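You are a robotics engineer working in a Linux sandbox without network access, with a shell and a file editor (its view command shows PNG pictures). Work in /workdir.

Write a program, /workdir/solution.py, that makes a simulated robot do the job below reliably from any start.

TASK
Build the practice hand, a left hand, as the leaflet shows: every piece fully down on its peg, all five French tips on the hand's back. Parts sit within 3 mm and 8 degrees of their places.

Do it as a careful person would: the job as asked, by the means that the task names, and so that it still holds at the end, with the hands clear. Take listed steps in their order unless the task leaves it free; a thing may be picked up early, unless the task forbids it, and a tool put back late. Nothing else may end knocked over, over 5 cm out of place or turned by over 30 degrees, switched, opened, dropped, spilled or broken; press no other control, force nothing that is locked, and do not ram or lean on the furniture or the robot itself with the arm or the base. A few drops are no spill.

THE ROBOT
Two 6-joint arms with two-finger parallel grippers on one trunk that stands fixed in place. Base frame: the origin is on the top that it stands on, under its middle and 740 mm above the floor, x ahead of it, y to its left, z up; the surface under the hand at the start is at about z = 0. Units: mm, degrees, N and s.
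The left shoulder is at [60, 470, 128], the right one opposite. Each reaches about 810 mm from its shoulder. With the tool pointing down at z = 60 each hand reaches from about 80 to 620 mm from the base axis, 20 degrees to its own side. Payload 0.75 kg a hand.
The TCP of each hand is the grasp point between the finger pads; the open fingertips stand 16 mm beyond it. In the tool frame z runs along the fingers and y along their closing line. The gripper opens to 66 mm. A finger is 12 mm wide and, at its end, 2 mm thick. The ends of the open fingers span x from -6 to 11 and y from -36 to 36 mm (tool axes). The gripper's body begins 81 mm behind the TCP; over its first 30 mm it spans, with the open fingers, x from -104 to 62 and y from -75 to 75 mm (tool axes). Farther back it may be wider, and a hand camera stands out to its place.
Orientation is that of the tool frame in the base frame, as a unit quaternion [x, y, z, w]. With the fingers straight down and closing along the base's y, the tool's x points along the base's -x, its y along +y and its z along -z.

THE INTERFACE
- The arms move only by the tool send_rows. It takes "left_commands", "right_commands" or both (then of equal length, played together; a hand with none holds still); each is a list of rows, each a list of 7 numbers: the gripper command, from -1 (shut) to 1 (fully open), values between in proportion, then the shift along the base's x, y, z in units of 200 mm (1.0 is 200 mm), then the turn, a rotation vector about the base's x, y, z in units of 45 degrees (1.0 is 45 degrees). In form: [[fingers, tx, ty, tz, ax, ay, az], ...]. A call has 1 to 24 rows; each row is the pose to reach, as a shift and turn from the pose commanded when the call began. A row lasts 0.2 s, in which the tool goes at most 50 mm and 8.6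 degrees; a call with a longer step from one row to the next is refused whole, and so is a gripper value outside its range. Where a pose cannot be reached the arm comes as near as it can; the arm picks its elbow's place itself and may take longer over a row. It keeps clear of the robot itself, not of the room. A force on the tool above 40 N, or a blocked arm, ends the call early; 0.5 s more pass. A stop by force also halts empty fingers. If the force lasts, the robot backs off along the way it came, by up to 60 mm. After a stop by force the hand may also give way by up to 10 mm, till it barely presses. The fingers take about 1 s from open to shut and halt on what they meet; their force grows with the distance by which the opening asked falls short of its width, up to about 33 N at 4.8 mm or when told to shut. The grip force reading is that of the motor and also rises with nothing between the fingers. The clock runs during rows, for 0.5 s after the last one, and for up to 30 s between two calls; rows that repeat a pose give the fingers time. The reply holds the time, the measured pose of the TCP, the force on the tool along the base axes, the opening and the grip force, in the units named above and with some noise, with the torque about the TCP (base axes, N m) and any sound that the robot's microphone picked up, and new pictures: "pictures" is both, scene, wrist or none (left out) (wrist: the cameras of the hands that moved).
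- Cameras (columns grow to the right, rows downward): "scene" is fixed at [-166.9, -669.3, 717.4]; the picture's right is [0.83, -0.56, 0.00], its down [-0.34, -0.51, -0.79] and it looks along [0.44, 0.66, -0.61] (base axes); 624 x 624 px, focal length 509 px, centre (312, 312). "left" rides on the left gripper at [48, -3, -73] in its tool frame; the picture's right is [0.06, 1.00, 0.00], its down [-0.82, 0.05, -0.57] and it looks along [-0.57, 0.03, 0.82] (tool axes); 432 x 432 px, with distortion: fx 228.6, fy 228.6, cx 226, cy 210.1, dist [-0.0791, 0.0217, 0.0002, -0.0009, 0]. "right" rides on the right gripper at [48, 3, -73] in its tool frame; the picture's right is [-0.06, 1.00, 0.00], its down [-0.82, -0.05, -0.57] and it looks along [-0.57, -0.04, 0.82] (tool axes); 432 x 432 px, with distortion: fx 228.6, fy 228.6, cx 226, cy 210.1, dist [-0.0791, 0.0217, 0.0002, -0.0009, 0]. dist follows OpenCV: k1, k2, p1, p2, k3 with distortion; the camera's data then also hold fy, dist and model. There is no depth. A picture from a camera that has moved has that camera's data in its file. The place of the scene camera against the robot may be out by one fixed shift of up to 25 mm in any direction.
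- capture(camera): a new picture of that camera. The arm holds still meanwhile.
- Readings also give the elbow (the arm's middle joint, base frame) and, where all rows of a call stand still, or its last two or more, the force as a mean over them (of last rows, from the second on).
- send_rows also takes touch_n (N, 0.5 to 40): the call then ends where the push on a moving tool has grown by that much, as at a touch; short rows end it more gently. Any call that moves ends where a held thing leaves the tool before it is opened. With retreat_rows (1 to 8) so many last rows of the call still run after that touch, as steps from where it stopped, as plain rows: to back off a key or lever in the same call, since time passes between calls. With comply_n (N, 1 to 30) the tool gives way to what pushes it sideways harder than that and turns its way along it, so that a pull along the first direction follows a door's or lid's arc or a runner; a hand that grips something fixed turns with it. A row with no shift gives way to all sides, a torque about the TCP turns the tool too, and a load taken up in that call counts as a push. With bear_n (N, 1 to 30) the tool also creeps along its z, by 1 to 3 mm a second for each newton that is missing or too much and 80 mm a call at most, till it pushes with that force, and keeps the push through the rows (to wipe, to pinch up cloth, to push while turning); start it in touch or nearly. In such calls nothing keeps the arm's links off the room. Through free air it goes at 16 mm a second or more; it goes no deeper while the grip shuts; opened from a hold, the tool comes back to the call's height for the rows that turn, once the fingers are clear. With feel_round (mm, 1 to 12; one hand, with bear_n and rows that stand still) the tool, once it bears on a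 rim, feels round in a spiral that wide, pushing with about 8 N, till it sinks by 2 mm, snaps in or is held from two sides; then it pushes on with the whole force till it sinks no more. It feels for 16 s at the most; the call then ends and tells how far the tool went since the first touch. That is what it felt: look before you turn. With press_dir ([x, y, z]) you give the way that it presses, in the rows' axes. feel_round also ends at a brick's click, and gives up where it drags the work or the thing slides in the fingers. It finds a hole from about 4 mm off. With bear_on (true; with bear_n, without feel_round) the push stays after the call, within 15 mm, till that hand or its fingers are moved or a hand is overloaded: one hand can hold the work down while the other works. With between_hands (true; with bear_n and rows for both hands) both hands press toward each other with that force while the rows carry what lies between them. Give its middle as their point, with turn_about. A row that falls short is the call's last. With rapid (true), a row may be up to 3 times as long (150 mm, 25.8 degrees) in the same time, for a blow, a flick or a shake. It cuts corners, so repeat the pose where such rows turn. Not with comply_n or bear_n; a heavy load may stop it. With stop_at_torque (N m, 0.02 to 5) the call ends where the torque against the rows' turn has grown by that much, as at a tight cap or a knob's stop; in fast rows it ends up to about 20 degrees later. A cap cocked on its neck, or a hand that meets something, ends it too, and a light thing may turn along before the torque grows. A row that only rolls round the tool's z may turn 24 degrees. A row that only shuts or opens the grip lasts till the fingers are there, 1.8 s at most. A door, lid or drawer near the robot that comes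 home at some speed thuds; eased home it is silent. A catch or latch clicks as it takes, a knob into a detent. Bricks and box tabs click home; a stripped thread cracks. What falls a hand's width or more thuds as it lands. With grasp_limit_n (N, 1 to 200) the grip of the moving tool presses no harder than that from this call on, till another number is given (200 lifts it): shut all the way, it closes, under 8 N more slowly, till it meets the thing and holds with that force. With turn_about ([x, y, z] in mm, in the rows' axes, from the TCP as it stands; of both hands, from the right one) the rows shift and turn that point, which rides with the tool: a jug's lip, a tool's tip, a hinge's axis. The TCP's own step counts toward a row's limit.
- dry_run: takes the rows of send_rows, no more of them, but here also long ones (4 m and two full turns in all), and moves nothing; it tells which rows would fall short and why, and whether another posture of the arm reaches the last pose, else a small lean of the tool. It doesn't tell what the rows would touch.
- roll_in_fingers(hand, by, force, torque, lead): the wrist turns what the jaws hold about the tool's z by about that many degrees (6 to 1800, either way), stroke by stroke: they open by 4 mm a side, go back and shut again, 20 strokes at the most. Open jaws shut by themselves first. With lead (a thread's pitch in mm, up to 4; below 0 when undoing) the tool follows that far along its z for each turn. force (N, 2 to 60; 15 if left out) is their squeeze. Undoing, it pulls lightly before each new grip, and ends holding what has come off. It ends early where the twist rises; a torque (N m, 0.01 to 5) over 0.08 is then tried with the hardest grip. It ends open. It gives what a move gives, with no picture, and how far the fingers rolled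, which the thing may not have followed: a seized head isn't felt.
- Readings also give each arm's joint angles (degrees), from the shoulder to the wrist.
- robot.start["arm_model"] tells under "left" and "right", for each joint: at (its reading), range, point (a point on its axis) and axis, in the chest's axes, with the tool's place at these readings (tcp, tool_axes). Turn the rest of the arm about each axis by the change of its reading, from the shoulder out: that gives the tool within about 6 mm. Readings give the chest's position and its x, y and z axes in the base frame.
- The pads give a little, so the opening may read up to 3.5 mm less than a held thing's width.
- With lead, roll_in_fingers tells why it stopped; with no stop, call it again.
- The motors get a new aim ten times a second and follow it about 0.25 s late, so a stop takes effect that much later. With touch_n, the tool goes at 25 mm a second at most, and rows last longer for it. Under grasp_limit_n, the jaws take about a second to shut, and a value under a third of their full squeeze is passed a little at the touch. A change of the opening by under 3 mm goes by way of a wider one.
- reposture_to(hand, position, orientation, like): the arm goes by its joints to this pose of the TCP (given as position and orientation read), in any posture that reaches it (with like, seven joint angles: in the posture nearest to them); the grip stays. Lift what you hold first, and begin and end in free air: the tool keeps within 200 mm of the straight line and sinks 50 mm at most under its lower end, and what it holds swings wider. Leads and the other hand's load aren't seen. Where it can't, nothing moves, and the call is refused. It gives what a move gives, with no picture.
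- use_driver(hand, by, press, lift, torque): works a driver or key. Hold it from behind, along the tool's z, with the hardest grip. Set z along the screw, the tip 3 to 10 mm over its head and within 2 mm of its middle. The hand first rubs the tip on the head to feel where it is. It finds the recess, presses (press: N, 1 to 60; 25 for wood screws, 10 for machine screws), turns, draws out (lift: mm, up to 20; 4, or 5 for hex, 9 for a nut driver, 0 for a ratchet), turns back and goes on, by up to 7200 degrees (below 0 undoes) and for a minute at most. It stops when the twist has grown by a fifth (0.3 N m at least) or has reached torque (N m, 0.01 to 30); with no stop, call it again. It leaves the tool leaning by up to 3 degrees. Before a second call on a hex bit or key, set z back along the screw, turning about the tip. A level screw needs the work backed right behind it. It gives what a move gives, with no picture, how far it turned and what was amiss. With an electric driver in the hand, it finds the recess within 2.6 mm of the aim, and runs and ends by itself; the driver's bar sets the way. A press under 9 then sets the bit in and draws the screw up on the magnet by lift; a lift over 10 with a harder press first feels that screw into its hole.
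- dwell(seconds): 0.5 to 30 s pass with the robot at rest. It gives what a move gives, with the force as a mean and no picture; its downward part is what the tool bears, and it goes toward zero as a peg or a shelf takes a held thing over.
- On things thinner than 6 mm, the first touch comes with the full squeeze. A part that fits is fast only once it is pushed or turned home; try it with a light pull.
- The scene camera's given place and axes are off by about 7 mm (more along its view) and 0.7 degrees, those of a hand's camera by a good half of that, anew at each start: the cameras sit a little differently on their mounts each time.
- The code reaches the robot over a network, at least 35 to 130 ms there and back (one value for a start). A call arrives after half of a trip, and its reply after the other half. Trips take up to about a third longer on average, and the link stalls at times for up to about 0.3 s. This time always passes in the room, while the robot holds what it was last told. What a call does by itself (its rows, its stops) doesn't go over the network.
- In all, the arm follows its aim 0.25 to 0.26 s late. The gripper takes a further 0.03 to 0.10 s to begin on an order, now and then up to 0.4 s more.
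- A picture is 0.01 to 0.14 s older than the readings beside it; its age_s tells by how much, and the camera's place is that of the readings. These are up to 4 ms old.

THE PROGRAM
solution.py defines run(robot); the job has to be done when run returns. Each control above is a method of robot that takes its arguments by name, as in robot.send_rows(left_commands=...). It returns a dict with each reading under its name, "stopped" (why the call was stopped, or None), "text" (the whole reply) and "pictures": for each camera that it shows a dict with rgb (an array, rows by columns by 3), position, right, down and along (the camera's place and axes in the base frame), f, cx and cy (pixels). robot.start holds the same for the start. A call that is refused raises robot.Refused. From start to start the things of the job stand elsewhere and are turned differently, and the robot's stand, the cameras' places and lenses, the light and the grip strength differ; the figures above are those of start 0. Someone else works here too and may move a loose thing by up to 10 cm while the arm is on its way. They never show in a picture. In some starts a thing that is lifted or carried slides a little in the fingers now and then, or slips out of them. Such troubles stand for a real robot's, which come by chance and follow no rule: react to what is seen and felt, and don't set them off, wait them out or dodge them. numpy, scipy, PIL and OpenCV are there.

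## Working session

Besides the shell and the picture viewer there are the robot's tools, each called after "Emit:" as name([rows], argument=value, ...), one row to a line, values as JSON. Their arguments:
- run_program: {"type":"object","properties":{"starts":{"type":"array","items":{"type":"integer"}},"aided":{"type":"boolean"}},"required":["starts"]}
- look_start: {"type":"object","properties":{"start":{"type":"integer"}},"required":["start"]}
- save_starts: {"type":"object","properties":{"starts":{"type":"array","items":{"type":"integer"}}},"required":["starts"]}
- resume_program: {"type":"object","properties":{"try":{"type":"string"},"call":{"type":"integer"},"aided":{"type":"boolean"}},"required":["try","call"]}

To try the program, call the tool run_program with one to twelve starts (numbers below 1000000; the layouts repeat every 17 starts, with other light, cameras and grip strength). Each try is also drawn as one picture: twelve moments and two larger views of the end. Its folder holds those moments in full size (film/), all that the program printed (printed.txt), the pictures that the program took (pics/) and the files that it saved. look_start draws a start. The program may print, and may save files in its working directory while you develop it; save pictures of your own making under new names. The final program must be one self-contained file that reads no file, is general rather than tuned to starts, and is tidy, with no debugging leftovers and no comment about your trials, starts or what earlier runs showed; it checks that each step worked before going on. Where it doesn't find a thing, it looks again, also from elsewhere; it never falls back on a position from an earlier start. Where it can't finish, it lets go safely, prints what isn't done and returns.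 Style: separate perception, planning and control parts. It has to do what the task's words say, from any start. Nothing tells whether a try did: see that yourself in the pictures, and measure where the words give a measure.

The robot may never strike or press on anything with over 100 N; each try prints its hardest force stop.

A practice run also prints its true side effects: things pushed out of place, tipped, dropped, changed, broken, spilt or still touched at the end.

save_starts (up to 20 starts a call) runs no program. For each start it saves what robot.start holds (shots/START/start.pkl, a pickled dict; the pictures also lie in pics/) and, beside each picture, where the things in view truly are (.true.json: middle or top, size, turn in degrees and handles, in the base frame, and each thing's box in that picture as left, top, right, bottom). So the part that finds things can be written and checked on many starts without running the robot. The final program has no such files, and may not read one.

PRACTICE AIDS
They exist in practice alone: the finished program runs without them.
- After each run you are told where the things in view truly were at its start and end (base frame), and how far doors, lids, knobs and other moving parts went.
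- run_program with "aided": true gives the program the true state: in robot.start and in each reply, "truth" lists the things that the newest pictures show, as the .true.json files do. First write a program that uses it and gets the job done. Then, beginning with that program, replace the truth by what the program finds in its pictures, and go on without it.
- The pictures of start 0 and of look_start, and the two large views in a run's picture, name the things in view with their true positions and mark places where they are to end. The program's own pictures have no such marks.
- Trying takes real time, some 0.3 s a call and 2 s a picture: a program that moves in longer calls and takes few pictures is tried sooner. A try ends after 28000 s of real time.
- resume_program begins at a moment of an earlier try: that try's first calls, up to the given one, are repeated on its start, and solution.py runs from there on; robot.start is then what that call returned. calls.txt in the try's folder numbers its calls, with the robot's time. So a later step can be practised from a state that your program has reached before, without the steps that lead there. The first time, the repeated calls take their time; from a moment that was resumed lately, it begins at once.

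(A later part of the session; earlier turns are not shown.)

```bash
cd /workdir; cat src/f_finding.py
```

```text
# ============================================================================= perception: finding


def floor_places(view, height, stride):
    """Every few pixels: where the ray meets a level plane, and what the colour is like."""
    picture, pose = view.picture, view.pose
    line = np.arange(-1.1, 1.1, stride * picture.pixel)
    xy = np.stack(np.meshgrid(line, line), -1)
    like, rays = likeness(picture.colours(xy)), np.dstack([xy, np.ones(xy.shape[:2])]) @ pose[:3, :3].T
    keep = picture.shows(xy) & (rays[..., 2] < -0.2)
    return pose[:3, 3] + rays[keep] * (height - pose[2, 3]) / rays[keep][:, 2:], like[keep]


def find_board(world, view):
    """Adds the board and the stand where the scene camera shows them."""
    places, like = floor_places(view, BOARD_TOP, 3)
    near = (abs(places[:, 0] - 300) < 450) & (abs(places[:, 1]) < 600)
    places, votes, half = places[near], (like[:, TEAL] - 0.7 * like[:, GREY])[near], np.array(BOARD_SIZE) / 2
    best = (-np.inf, None)
    for yaw in np.arange(-12, 13, 2) * DEG:
        local = carry(turn(2, -yaw), places)
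        xs, ys = np.arange(120, 440, 4.0), np.arange(-180, 200, 4.0)
        sums = (abs(local[:, 0] - xs[:, None]) < half[0]) * votes @ (abs(local[:, 1] - ys[:, None]) < half[1]).T
        i, j = np.unravel_index(sums.argmax(), sums.shape)
        best = max(best, (sums[i, j], turn(2, yaw) @ shift(xs[i], ys[j])), key=lambda entry: entry[0])
    world.board = world.add("board", None, best[1], spread(40, 0, 0, 3))
    world.stand = world.add("stand", world.board, shift(60, 0, BOARD_TOP) @ turn(2, -90 * DEG), spread(8, 0, 0, 4))
    world.fit([view], [world.board], MEDIUM)


class Sight:
    """A view whose place is settled, to be laid flat on the floor. What known things cover counts for nothing."""
    MASK, SPAN = 560, 1.2

    def __init__(self, world, view):
        self.picture, self.pose, self.board = view.picture, view.pose, world.board.pose
        self.open = np.ones((self.MASK, self.MASK), np.uint8)
        if world.leaflet is not None:
            self.cover(self.open, [LEAFLET], inverse(self.pose) @ world.leaflet, 7)
        self.cover(self.open, MAST, inverse(self.pose), 3)
        for key, (solids, pose) in world.arrange(view)[0].items():
            if isinstance(key, tuple):
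                self.cover(self.open, solids, pose, 5)
        self.leave_out([thing for thing in world.things if thing.parent])

    def leave_out(self, things):
        self.free = self.open.copy()
        for thing in things:
            if thing.kind != "board":
                self.cover(self.free, thing.solids, inverse(self.pose) @ thing.pose, 5)

    def cover(self, mask, solids, pose, border):
        for solid in solids:
            points = carry(pose, solid.points)
            front, behind = points[points[:, 2] > 10], points[points[:, 2] <= 10]
            if len(front):
                share = (front[:, None, 2:] - 10) / (front[:, None, 2:] - behind[:, 2:])
                points = np.vstack([front, (front[:, None] + share * (behind - front[:, None])).reshape(-1, 3)])
                ring = cv2.convexHull(np.int32(self.cells(points[:, :2] / points[:, 2:]).round()))
                cv2.fillConvexPoly(mask, ring, 0)
                cv2.polylines(mask, [ring], True, 0, border)

    def cells(self, xy):
        return np.float32((xy / self.SPAN + 1) * self.MASK / 2)

    def colours(self, points):
        """For a two-dimensional array of points: the colours, and whether they are seen."""
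        seen = carry(inverse(self.pose), points)
        xy = seen[..., :2] / np.maximum(seen[..., 2:], 1)
        return self.picture.colours(xy), cv2.remap(self.free, self.cells(xy), None, cv2.INTER_NEAREST) & self.picture.shows(xy)

    def sample(self, points):
        """What the colours at these points are like; all zero where they are not seen."""
        colours, seen = self.colours(points)
        return likeness(colours) * seen[..., None]

    def worth(self, place):
        """How much it tells of what is at a place."""
        patch = place + box((-12, 0, 12), (-12, 0, 12), (4, 28))
        sharpness = 1 / np.linalg.norm(place - self.pose[:3, 3]) / self.picture.pixel
        return np.mean(self.sample(patch[None]).max(2) > 0) ** 4 * min(sharpness, 1.3) ** 2

    def support(self, kind, pose):
        """Of a piece supposed here: the share that has a piece's colours, and the share that is in view."""
        like = self.sample(carry(pose, CORES[kind])[None])[0]
        own, floor = like[:, [SKIN, GOLD, PINK]].sum(), like[:, [TEAL, GREY]].sum()
        return own / (own + floor + 1e-6), (own + floor) / len(like)

    def way(self, place):
        return unit(place - self.pose[:3, 3])


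def find_leaflet(world, sights):
    """The pose of the leaflet's foot, behind the board, from the black shapes that are printed on it."""
    rings = [np.vstack([oval(a * size, b * size + more, 0, y, z, 2, 16)[:, [2, 0, 1]] for y, z, a, b in LEAFLET_BLOTS])
             for size, more in ((0.8, 0), (1.15, 4))]
    poses = [world.board.pose @ shift(x, y) for x in range(163, 212, 8) for y in range(-140, 141, 4)]
    scores = np.zeros(len(poses))
    for sight in sights:
        (dark, seen), (light, also) = (sight.colours(np.array([carry(pose @ SHEET, ring) for pose in poses])) for ring in rings)
        scores += (np.log((light.mean(2) + 20) / (dark.mean(2) + 20)) * seen * also).sum(1)
    return poses[scores.argmax()]


def best_sights(sights, place, count=4):
    """The sights that tell most of a place, from different sides, each with its worth."""
    rest, chosen = [(sight, sight.worth(place)) for sight in sights], []
    while rest and len(chosen) < count:
        rest.sort(key=lambda entry: entry[1] * min([0.6] + [np.linalg.norm(entry[0].way(place) - s.way(place)) for s, _ in chosen]))
        chosen.append(rest.pop())
    return [(sight, worth) for sight, worth in chosen if worth > 0.25 * chosen[0][1]]


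def level_grid(middle, half, step):
    """Points of a level square or rectangle; the first index runs along y."""
    xs, ys = (middle[n] + step * np.arange(-int(half[n] / step), int(half[n] / step) + 1) for n in (0, 1))
    return np.stack([*np.meshgrid(xs, ys), np.full((len(ys), len(xs)), middle[2])], -1)


def patches(world, sights, stuffs, least_area, step=3.0):
    """Points of each patch of the table where most sights show these stuffs, the largest patch first."""
    grid = level_grid((270, 0, 0), (390, 560), step)
    grid[..., 2] = floor_under(sights[0].board, grid) + 6
    pro, contra = np.zeros((2, *grid.shape[:2]))
    for sight in sights:
        like = sight.sample(grid) * (np.linalg.norm(grid - sight.pose[:3, 3], axis=2) * sight.picture.pixel < 2.4)[..., None]
        pro += like[..., stuffs].sum(2) > 0.6
        contra += like[..., TEAL] + like[..., GREY] > 0.8
    found = np.uint8((pro > 0) & (pro >= 1.5 * contra) & world.open_table(grid))
    count, labels = cv2.connectedComponents(cv2.morphologyEx(found, cv2.MORPH_CLOSE, np.ones((3, 3), np.uint8)))
    groups = [grid[(labels == n) & (found > 0)] for n in range(1, count)]
    return sorted((group for group in groups if len(group) * step ** 2 >= least_area), key=len, reverse=True)


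@functools.lru_cache(None)
def resting(kind, roll):
    """A piece's pose on the floor with its middle over the origin: standing, or lying on the side that the roll gives."""
    poses = [np.eye(4)] if roll is None else [turn(1, pitch * DEG) @ turn(2, roll * DEG) for pitch in range(80, 101)]
    heights = [carry(pose, MIDDLES[kind])[2] - carry(pose, CORNERS[kind])[:, 2].min() for pose in poses]
    pose = poses[np.argmin(heights)]
    return shift(*(0, 0, min(heights)) - carry(pose, MIDDLES[kind])) @ pose


class Guess:
    """A piece at a place on the floor. Roll and yaw are in degrees."""

    def __init__(self, kind, roll, yaw, place, score=0.0):
        self.kind, self.roll, self.yaw, self.place, self.score = kind, roll, yaw, place, score

    @property
    def pose(self):
        return shift(*self.place) @ turn(2, self.yaw * DEG) @ resting(self.kind, self.roll)

    def spun(self, angle):
        """The same, turned about the piece's own axis."""
        if self.roll is None:
            return Guess(self.kind, None, self.yaw + angle, self.place)
        return Guess(self.kind, self.roll + angle, self.yaw, self.place)


class Matcher:
    """Slides the shadows of pieces over sights laid flat, to find what explains their colours best."""

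    def __init__(self, sights, place, half, step):
        self.grid, self.step, self.layers = level_grid(place, (half, half), step), step, []
        board = floor_under(sights[0][0].board, self.grid) > 0
        for sight, worth in sights:
            skin, plain, pink, gold, _, teal, _, _ = np.moveaxis(sight.sample(self.grid), -1, 0)
            floor = teal + plain * ~board
            gains = (skin + 0.5 * pink + 0.3 * gold - floor, plain * board - teal, pink + 0.6 * skin - floor, gold + 0.2 * skin - floor)
            self.layers.append((sight.pose[:3, 3], np.float32(gains) * np.float32(worth * abs(sight.way(place)[2]) * step ** 2)))

    def match(self, guess, reach):
        """The guess at its best place within reach."""
        margin, pose, corner = int(reach / self.step), guess.pose, self.grid[0, 0]
        solids = [(carry(pose, solid.points), carry(pose, solid.middle), solid.stuff) for solid in SHAPES[guess.kind]]
        scores = np.zeros((2 * margin + 1, 2 * margin + 1), np.float32)
        for eye, gains in self.layers:
            solids.sort(key=lambda solid: -(solid[1] - eye) @ (solid[1] - eye))
            shadows = [((eye + (points - eye) * (eye[2] - corner[2]) / (eye[2] - points[:, 2:]) - corner)[:, :2] / self.step)
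                       for points, _, _ in solids]
            low = np.clip(np.vstack(shadows).min(0).astype(int) - 1, margin, len(self.grid) - margin - 2)
            high = np.clip(np.vstack(shadows).max(0).astype(int) + 2, low + 1, len(self.grid) - margin)
            drawn = np.zeros((high - low)[::-1] * 3, np.uint8)
            for shadow, (_, _, stuff) in zip(shadows, solids):
                cv2.fillConvexPoly(drawn, cv2.convexHull(np.int32((shadow - low) * 3 + 1.5)), stuff + 1)
            for stuff in {solid[2] for solid in solids}:
                share = cv2.resize(np.float32(drawn == stuff + 1), tuple(high - low), interpolation=cv2.INTER_AREA)
                window = gains[stuff, low[1] - margin:high[1] + margin, low[0] - margin:high[0] + margin]
                scores += cv2.matchTemplate(window, share, cv2.TM_CCORR)
        _, score, _, at = cv2.minMaxLoc(scores)
        return Guess(guess.kind, guess.roll, guess.yaw, guess.place + np.r_[np.subtract(at, margin), 0] * self.step, score)


def best_of(guesses):
    return max(guesses, key=lambda guess: guess.score)


def rough_guesses(sights, place, kinds, reach, step):
    """For each kind: the best guess that it stands, and the best that it lies either way round."""
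    matcher, found = Matcher(sights, place, reach + 50 * step, step), []
    for kind in kinds:
        yaws = range(0, 180 if kind in EITHER_WAY else 360, 20 if step > 2 else 45)
        found.append(best_of(matcher.match(Guess(kind, None, yaw, place), reach) for yaw in yaws))
        for roll in {"cuff": (), "palm": (90, 270)}.get(kind, (90,)):
            lying = best_of(matcher.match(Guess(kind, roll, yaw, place), reach) for yaw in range(0, 360, 20))
            found += [lying, matcher.match(Guess(kind, roll, lying.yaw + 180, place), reach)]
    return found


def refined(sights, guess):
    big = guess.kind in BIG
    step, circle = 1.2 if big else 0.7, 180 if guess.kind in EITHER_WAY else 360
    guess.place[2] = floor_under(sights[0][0].board, guess.place, 2)
    matcher = Matcher(sights, guess.place, 110 * step, step)
    guess = matcher.match(guess, 9)
    if not big and guess.roll is None:
        guess = best_of(matcher.match(Guess(guess.kind, None, yaw, guess.place), 3) for yaw in range(0, circle, 20))
    guess = best_of(matcher.match(Guess(guess.kind, guess.roll, guess.yaw + more, guess.place), 3) for more in range(-12, 13, 4))
    if not big and guess.roll is not None:
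        guess = best_of(matcher.match(Guess(guess.kind, roll, guess.yaw, guess.place), 3) for roll in range(0, circle, 30))
    return guess


def recognise(sights, place):
    """Guesses of what is at a place, the best first; sights come with their worth."""
    place = np.r_[place[:2], floor_under(sights[0][0].board, place)]
    guesses = rough_guesses(sights, place, [kind for kind in NEEDED if kind not in BIG], 24, 1.5)
    guesses += rough_guesses(sights, place, BIG, 72, 3)
    guesses.sort(key=lambda guess: -guess.score)
    close = [guess for guess in guesses[:7] if guess.score > 0.72 * guesses[0].score]
    return sorted((refined(sights, guess) for guess in close), key=lambda guess: -guess.score)


def agreement(views, thing, stress=1):
    """How well a thing's outline lay on edges at the last fit; 0 if it was not in view. Pegs and nails may be stressed."""
    seen = [view.edges[thing] for view in views if thing in view.edges]
    if not seen:
        return 0.0
    return np.average(np.hstack([edges.hits() for edges in seen]),
                      weights=np.where(np.hstack([edges.stuffs for edges in seen]) == SKIN, 1, stress))


def add_guess(world, guess):
    """Adds a piece that rests on the floor, or on the board's edge."""
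    piece = world.add(guess.kind, None, guess.pose, np.zeros(6))
    edge = abs((abs(carry(inverse(world.board.pose), guess.place)[:2]) - np.array(BOARD_SIZE) / 2).max())
    askew = edge < HULLS[guess.kind].radius
    level = shift(*MIDDLES[guess.kind]) @ make_pose(guess.pose[:3, :3].T, 0)
    piece.loosen(spread(3, 2 if askew else 0.4, 5 if askew else 0.5, 12), level)
    if guess.roll is not None:
        piece.loosen(spread(0, 0, 2, 5 if guess.kind == "palm" else 20))
    return piece


def trial_fit(world, views, guess, stress=1):
    """How well a guess's outline can be fitted to the views. The belief stays as it was."""
    before = world.belief.mean.copy(), world.belief.cov.copy()
    piece = add_guess(world, guess)
    world.fit(views, [piece], MEDIUM)
    world.remove(piece)
    world.belief.mean[:], world.belief.cov[:] = before
    log(f"    {guess.kind} {guess.roll} {guess.yaw} {guess.score:.0f} {agreement(views, piece, stress):.2f}", level=2)  #dbg
    return agreement(views, piece, stress)


def confirm(world, views, guesses):
    """Adds the guess whose colours and outline together match best. A joint is nearly round, so its peg tells its turn."""
    best = max(guesses, key=lambda guess: guess.score * trial_fit(world, views, guess))
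    if best.kind.endswith("joint"):
        best = max(map(best.spun, range(0, 180, 20)), key=lambda guess: trial_fit(world, views, guess, 100))
    piece = add_guess(world, best)
    world.fit(views, [piece], MEDIUM)
    return piece


def refit_held(world, views, piece):
    """Fits a held piece anew, as it may have slid, swung or spun between the jaws. Tells how well its outline was found."""
    belief, pad, anchor, tries = world.belief, shift(*PAD), piece.anchor, []
    piece.loosen(np.array([1.5, 0.2, 1.5, 1.5 * DEG, 4 * DEG, 1.5 * DEG]), inverse(piece.local) @ pad)
    before, down = (belief.mean.copy(), belief.cov.copy()), unit(-piece.parent.pose[2, :3] * (1, 0, 1))
    starts = [(anchor, 0)] + [(shift(*slide * down) @ anchor, 0.06) for slide in (4, 8)]
    for way in (-DEG, DEG):
        starts += [(pad @ turn(1, way * swing) @ inverse(pad) @ anchor, 0.06 + 0.001 * swing) for swing in (10, 20, 32, 45, 60, 75)]
        starts += [(anchor @ turn(2, way * spin), 0.06 + 0.002 * spin) for spin in (15, 30)]
    for piece.anchor, doubt in starts:
        belief.mean[:], belief.cov[:] = before
        world.check(views, MEDIUM)
        tries.append((agreement(views, piece, 2) - doubt, agreement(views, piece), piece.anchor, belief.mean.copy(), belief.cov.copy()))
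        if tries[0][0] > 0.55:
            break
    _, score, piece.anchor, belief.mean[:], belief.cov[:] = max(tries, key=lambda entry: entry[0])
    log("      held", int(np.argmax([entry[0] for entry in tries])), *[f"{entry[0]:.2f}" for entry in tries], level=2)  #dbg
    if len(tries) > 1: world.fit(views, [piece], FINE[-1:])  #dbg
    return score


def sits_on(world, views, seat):
    """Adds and returns a piece on a seat, if the views show one there."""
    before = world.belief.mean.copy(), world.belief.cov.copy()
    piece = world.add(seat.kind, seat.parent, seat.place, PLAYS.get(seat.kind, FINGER_PLAY))
    world.check(views, MEDIUM)
    log(f"    ON? {seat.name} {agreement(views, piece):.2f}")  #dbg
    if agreement(views, piece) > 0.45:
        return piece
    world.remove(piece)
    world.belief.mean[:], world.belief.cov[:] = before
    return None


def drop_missing(world, sights):
    """Forgets the loose pieces whose places the sights show to be empty."""
    for piece in world.loose():
        shares = [share for sight in sights for share, seen in [sight.support(piece.kind, piece.pose)]
                  if seen > 0.7 and sight.worth(piece.middle * (1, 1, 0)) > 0.3]
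        if shares and max(shares) < 0.4:
            log(f"  gone: {piece.kind} {piece.middle.round()} {np.round(shares, 2)}")  #dbg
            world.remove(piece)


def add_new(world, sights, views=None, around=None, reach=0.0):
    """Adds the pieces that the sights show and that are not yet known. Close views also judge their outlines."""
    added = []
    for sight in sights:
        sight.leave_out(world.things)
    for patch in patches(world, sights, [SKIN, GOLD], 60) * 2:
        left = patch[sum(sight.sample(patch[None])[0][:, [SKIN, GOLD]].sum(1) for sight in sights) > 0.6]
        if len(left) < max(6, 0.3 * len(patch)) or reach and np.linalg.norm((left.mean(0) - around)[:2]) > reach:
            continue
        chosen = best_sights(sights, left.mean(0))
        guesses = recognise(chosen, left.mean(0)) if chosen and chosen[0][1] > 0.2 and len(world.things) < 30 else []
        if guesses and world.open_table(guesses[0].place) and np.median(
                [share * min(1, 2 * seen) for sight, _ in chosen for share, seen in [sight.support(guesses[0].kind, guesses[0].pose)]]) > 0.55:
            added.append(confirm(world, views, guesses[:5]) if views else add_guess(world, guesses[0]))
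            for sight in sights:
                sight.leave_out(world.things)
    return added


def cloth_balls(world, sights):
    """Balls that cover any cloth on the table."""
    balls = [np.zeros((0, 4))]
    for patch in patches(world, sights, [PINK], 2500):
        points = thinned(patch, 14) * (1, 1, 0)
        inside = -Solid(np.vstack([points - (0, 0, 500), points + (0, 0, 500)])).distance(points)
        balls.append(np.c_[points, np.minimum(14 + inside, 75)])
    return np.vstack(balls)
```

```bash
cd /workdir; cat src/g_space.py src/h_looks.py
```

```text
# ================================================================================= planning: space

JOINT_RANGE = np.array([(-170, 170), (-100, 66), (20, 173), (-170, 170), (14, 122), (-170, 170)]) * DEG
WALLS = np.array([375.0, 595.0])
CRUISE = 65.0
DICE = np.random.default_rng(0)
LEVERS = np.array([500, 450, 400, 170, 200, 110])
GRIPPER_BODY = [Solid(box((-35, 29), (-77, 77), (-116, -80))), Solid(box((0, 63), (-25, 25), (-125, -79))),
                Solid(np.vstack([box((-106, 0), (-28, 28), (-135, -88)), box((-60, 0), (-28, 28), (-80,))])),
                Solid(box((-45, 45), (-42, 42), (-235, -110)))]


def facing(yaw, tilt):
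    """Fingers down, then swung by the tilt toward the yaw's direction; the camera is on the low side."""
    return turn(2, yaw) @ turn(1, np.pi - tilt)


def in_range(joints, limits=JOINT_RANGE):
    return np.all((limits[:, 0] < joints) & (joints < limits[:, 1]), -1)


def rod(start, end, radius):
    """Balls (x, y, z, radius) along a line."""
    count = int(np.linalg.norm(np.subtract(end, start)) / (0.5 * radius)) + 2
    return np.c_[np.linspace(start, end, count), np.full(count, radius)]


class Shell:
    """Convex solids at poses, joined for quick distances."""

    def __init__(self, placed):
        planes = [solid.planes @ inverse(pose) for solid, pose in placed]
        self.planes, self.starts = np.float32(np.vstack(planes)), np.cumsum([0] + [len(group) for group in planes[:-1]])
        self.points = np.vstack([carry(pose, solid.points) for solid, pose in placed])
        self.middle = (self.points.min(0) + self.points.max(0)) / 2
        self.radius = np.linalg.norm(self.points - self.middle, axis=1).max()

    def distance(self, pose, balls, cap=60.0):
        local = (balls[:, :3] - pose[:3, 3]) @ pose[:3, :3]
        near = np.linalg.norm(local - self.middle, axis=1) - balls[:, 3] < self.radius + cap
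        if not near.any():
            return cap
        heights = self.planes[:, :3] @ np.float32(local[near].T) + self.planes[:, 3:]
        return min(float((np.maximum.reduceat(heights, self.starts).min(0) - balls[near, 3]).min()), cap)


BODY_SHELL = Shell([(solid, np.eye(4)) for solid in GRIPPER_BODY])
BODY_CLOUD = skin_points(GRIPPER_BODY, 25)


@functools.lru_cache(64)
def jaw_shell(opening):
    return Shell([(solid, shift(y=side * opening / 2)) for side, solids in JAWS.items() for solid in solids])


def arm_balls(hand, joints):
    frames = joint_frames(hand, joints)
    shoulder, elbow, wrist = (frames[n][:3, 3] for n in (1, 2, 4))
    crook = carry(frames[1], (0, 0, UPPER_ARM[2]))
    return np.vstack([rod(shoulder, crook, 38), rod(crook, elbow, 50), rod(elbow, wrist, 42)])


def fixture_balls(board, leaflet):
    """The mast, the arms' feet, the board's studs and the leaflet, which leans behind the board."""
    ring = oval(1, 1, 0, power=2, count=16)
    balls = [np.c_[ring * 30 + (0, 0, z), np.full(16, 14)] for z in (8, 24, 40)]
    balls += [rod((0, 0, 50), (-5, 0, 100), 36), rod((-5, 0, 100), (-170, 0, 470), 28)]
    for hand in HANDS:
        foot = SHOULDER[hand] * (1, 1, 0)
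        balls += [np.c_[oval(a, a, z, power=2, count=32) + foot, np.full(32, 15)] for a, z in ((97, 5), (57, 25), (57, 46), (57, 67))]
        balls += [rod(foot + (0, 0, 100), foot + (0, 0, 125), 62), rod(foot + (-70, 0, 20), foot + (-170, 0, 20), 65)]
    sheet = carry(leaflet @ SHEET, box((7,), np.linspace(-203, 203, 28), np.linspace(0, 298, 21)))
    balls += [rod(*carry(leaflet @ SHEET, box((4,), (y,), (0, 300))), 9) for y in (-209, 209)]
    studs = np.array(STUDS)
    return np.vstack(balls + [np.c_[sheet, np.full(len(sheet), 12)], np.c_[carry(board, studs[:, :3]), studs[:, 3]]])


class Space:
    """The room as one arm meets it at present."""
    BODY_MARGIN, ARM_MARGIN = 3.0, 8.0

    def __init__(self, world, hand, without=(), parked=False, coming=()):
        """Parked: the other arm will have gone out of the way. Coming: seats that count as filled."""
        self.hand, self.tool, self.board, self.setbacks = hand, world.tools[hand], world.board.pose, world.setbacks[hand]
        present = self.tool.stance.joints
        self.limits = np.c_[np.minimum(JOINT_RANGE[:, 0], present - DEG), np.maximum(JOINT_RANGE[:, 1], present + DEG)]
        leaflets = [self.board @ shift(175, y) for y in (-90, 90)] if world.leaflet is None else [world.leaflet]
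        balls = [fixture_balls(self.board, leaflet) for leaflet in leaflets] + [world.clutter]
        things = [thing for thing in world.things if thing.kind != "board" and thing not in without and thing.parent is not self.tool]
        for thing in [*things, *coming]:
            cloud = CLOUDS[thing.kind]
            balls.append(np.c_[carry(thing.pose, cloud), np.full(len(cloud), 0.5)])
        for other in world.tools.values():
            if other is not self.tool and not parked:
                grip = carry(other.pose, np.vstack([BODY_CLOUD, jaw_shell(round(other.stance.opening)).points]))
                balls += [np.c_[grip, np.full(len(grip), 25)], arm_balls(other.hand, other.stance.joints) + (0, 0, 0, 15)]
        self.balls = np.vstack(balls)
        far = np.linalg.norm(self.balls[:, :2] - SHOULDER[hand][:2], axis=1) > 260
        self.tall = thinned(self.balls[far & (self.balls[:, 2] > 50)], 18)

    def floor(self, points):
        return floor_under(self.board, points, 4)

    def walls(self, points):
        return (WALLS - carry(inverse(self.board), points)[:, :2]).min(1)

    def shell_room(self, shell, pose):
        points = carry(pose, shell.points)
        return min(shell.distance(pose, self.balls), (points[:, 2] - self.floor(points)).min(), self.walls(points).min())

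    def room(self, joints, opening, load=None):
        """How far the arm, its gripper and the shell that it holds stay from everything."""
        if not in_range(joints, self.limits):
            return -100.0
        pose, arm = self.tool.pose_at(joints), arm_balls(self.hand, joints)
        gaps = [self.shell_room(jaw_shell(round(opening)), pose), self.shell_room(BODY_SHELL, pose) - self.BODY_MARGIN,
                (cdist(arm[:, :3], self.tall[:, :3]) - arm[:, 3:] - self.tall[:, 3]).min() - self.ARM_MARGIN,
                (self.walls(arm[:, :3]) - arm[:, 3]).min()]
        return min(gaps + ([self.shell_room(load, pose)] if load else []))

    def sweep(self, start, end, step=14.0):
        """Joint angles along the straight line in joint space."""
        count = int(np.ceil(abs(end - start) @ LEVERS / step * 0.6)) + 1
        return np.linspace(start, end, count + 1)[1:]

    def paced(self, start, path, opening, load):
        """Cuts a path into steps, which are the shorter the tighter the way is."""
        steps = []
        for a, b in zip([start] + path, path):
            fine = np.vstack([a, self.sweep(a, b, 7)])
            rooms = np.array([self.room(joints, opening, load) for joints in fine])
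            tips = np.array([self.tool.pose_at(joints)[:3, 3] for joints in fine])
            lengths = np.maximum(np.linalg.norm(np.diff(tips, axis=0), axis=1), 110 * abs(np.diff(fine, axis=0)).max(1))
            rows = np.r_[0, np.cumsum(lengths / np.clip(1.2 * np.minimum(rooms[1:], rooms[:-1]), 7, 34) + 1e-9)]
            shares = np.interp(np.linspace(0, rows[-1], int(rows[-1]) + 2)[1:], rows, np.linspace(0, 1, len(fine)))
            steps += [a + share * (b - a) for share in shares] + [b] * int(rooms[-1] < 30)
        return steps


class Router:
    """Finds a free path between two postures. Near its ends it may be as tight and as low as they are."""

    def __init__(self, space, start, end, opening, load):
        self.space, self.tool, self.opening, self.load = space, space.tool, opening, load
        self.start, self.end, self.known, self.margin, self.widening = tuple(start), tuple(end), {}, 0.0, 0.0
        self.ends = [(self.tool.pose_at(joints), space.room(joints, opening, load)) for joints in (start, end)]
        self.underside = np.vstack([shell.points for shell in (jaw_shell(round(opening)), BODY_SHELL, load) if shell])

    def height(self, pose):
        return (self.underside @ pose[2, :3]).min() + pose[2, 3]

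    def free(self, a, b):
        if (a, b) not in self.known:
            path = self.space.sweep(np.array(a), np.array(b))
            self.known[a, b] = all(map(self.roomy, itertools.chain(path[::-8], path)))
        return self.known[a, b]

    def roomy(self, joints):
        pose = self.tool.pose_at(joints)
        ways = [(pose[:3, 3] - at[:3, 3], at, room) for at, room in self.ends]
        lowest = min([CRUISE] + [self.height(at) - 3 + 2 * self.widening * np.hypot(*way[:2]) for way, at, _ in ways])
        need = min([self.margin] + [max(room, room * (1 - far / 30) if room < 0 else 0) - 1.5 + self.widening * far
                                    for way, _, room in ways for far in [np.linalg.norm(way)]])
        return self.height(pose) > lowest and self.space.room(joints, self.opening, self.load) > need

    def plain_ways(self):
        """Straight, over the middle, or up from either end."""
        yield []
        for rise in (40, 90, 160):
            yield [self.tool.readings_for(shift(z=rise) @ self.tool.pose_at(np.add(self.start, self.end) / 2))]
        exits = (*itertools.product((30, 70, 130), (0, 40)), (10, 80), (80, 80))
        outs, ins = ([self.tool.readings_for(shift(z=rise) @ pose @ shift(z=-back)) for rise, back in exits] for pose, _ in self.ends)
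        yield from ([via] for via in outs + ins)
        yield from ([a, b] for a, b in itertools.product(outs, ins))

    def grown_way(self, tries):
        """Grows a tree of free steps from each end till the two see each other."""
        trees = [{self.start: [self.start]}, {self.end: [self.end]}]
        for n in range(tries):
            own, other = trees[n % 2], trees[1 - n % 2]
            base = list(own)[int(len(own) * DICE.random() ** 0.5)]
            node = tuple(base + (DICE.normal(size=6) - (0, 0.5, 0, 0, 0, 0)) * DICE.uniform(8, 70) / LEVERS)
            if self.free(base, node):
                own[node] = own[base] + [node]
                nearest = min(other, key=lambda joints: np.linalg.norm(np.subtract(joints, node) * LEVERS))
                if self.free(node, nearest):
                    return self.shortened((own[node] + other[nearest][::-1])[::-1 if n % 2 else 1])
        return None

    def shortened(self, stops):
        if len(stops) == 1:
            return []
        far = next((n for n in range(len(stops) - 1, 1, -1) if self.free(stops[0], stops[n])), 1)
        return [np.array(stops[far])] + self.shortened(stops[far:])

    def path(self, patient):
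        """A list of joint angles, or None."""
        if self.ends[1][1] < -5:
            return None
        for tries in (0, 700)[:1 + patient]:
            for self.margin, self.widening in ((22, 0.15), (14, 0.07), (10, 0.03)):
                self.known = {}
                for vias in filter(lambda vias: all(map(in_range, vias)), () if tries else self.plain_ways()):
                    stops = [self.start, *map(tuple, vias), self.end]
                    if all(map(self.free, stops, stops[1:])):
                        return [np.array(stop) for stop in stops[1:]]
                path = self.grown_way(tries)
                if path:
                    return path
        return None


def strain(joints):
    """A cost that prefers easy postures."""
    _, _, elbow, roll, wrist, spin = np.moveaxis(joints, -1, 0)
    near_limits = np.maximum(0, [35 * DEG - wrist, wrist - 112 * DEG, 45 * DEG - elbow, elbow - 162 * DEG, abs(spin) - 155 * DEG])
    return abs(roll) + 0.2 * abs(spin) + 3 * near_limits.sum(0)


def viewpoints(world, space, target, distance, wish, lowest=0.0, room=15.0):
    """Postures in which the hand's camera sees a point clear of the jaws, the best first.

    wish gives a cost for the direction of view.
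    """
    camera, sight, found = world.cameras[space.hand].local[:3, 3], unit((-0.14, 0, 1)), []
    for yaw, tilt in itertools.product(np.arange(0, 360, 20) * DEG, np.array([-20, -8, 5, 18, 30, 42, 54, 66]) * DEG):
        pose = facing(yaw, tilt)
        way = pose[:3, :3] @ sight
        pose[:3, 3] = target - distance * way - pose[:3, :3] @ camera
        joints = space.tool.readings_for(pose)
        if in_range(joints) and abs(joints[3]) < 100 * DEG and pose[2, 3] > lowest:
            effort = 0.25 * np.linalg.norm(joints - space.tool.stance.joints)
            found.append((wish(way) + 0.4 * strain(joints) + effort, joints))
    return (joints for _, joints in sorted(found, key=lambda entry: entry[0]) if space.room(joints, OPEN) > room)


def toward(azimuth, lean):
    """A wish for a direction of view."""
    best = np.array([np.cos(azimuth) * np.sin(lean), np.sin(azimuth) * np.sin(lean), -np.cos(lean)])
    return lambda way: 4 * np.linalg.norm(way - best)


def sameness(way, known):
    """1 for a direction of view that is among the known ones, 0 for one that is square to them all."""
    return 1 - min([1.0] + [np.linalg.norm(np.cross(way, other)) for other in known])


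def unhidden(world, target, without, lean, hand=None, step=(0, 0, 0)):
    """A wish for a free view of a point at about this lean, past a hand's gripper once that has made a step."""
    placed = [(HULLS[thing.kind], thing.pose) for thing in world.things if thing.kind != "board" and thing not in without]
    placed += [(solid, np.eye(4)) for solid in MAST] + [(LEAFLET, world.leaflet)]
    if hand:
        pose, opening = shift(*step) @ world.tools[hand].pose, world.tools[hand].stance.opening
        placed += [(solid, pose) for solid in GRIPPER_BODY]
        placed += [(solid, pose @ shift(y=side * opening / 2)) for side in JAWS for solid in JAWS[side]]
    shell, depths = Shell(placed), np.arange(12, 160, 6.0)[:, None]

    def wish(way):
        gap = shell.distance(np.eye(4), np.c_[target - depths * way, 0 * depths], 12)
        return 2.5 * abs(np.arccos(-way[2]) - lean) + 0.25 * (12 - gap)
    return wish
```

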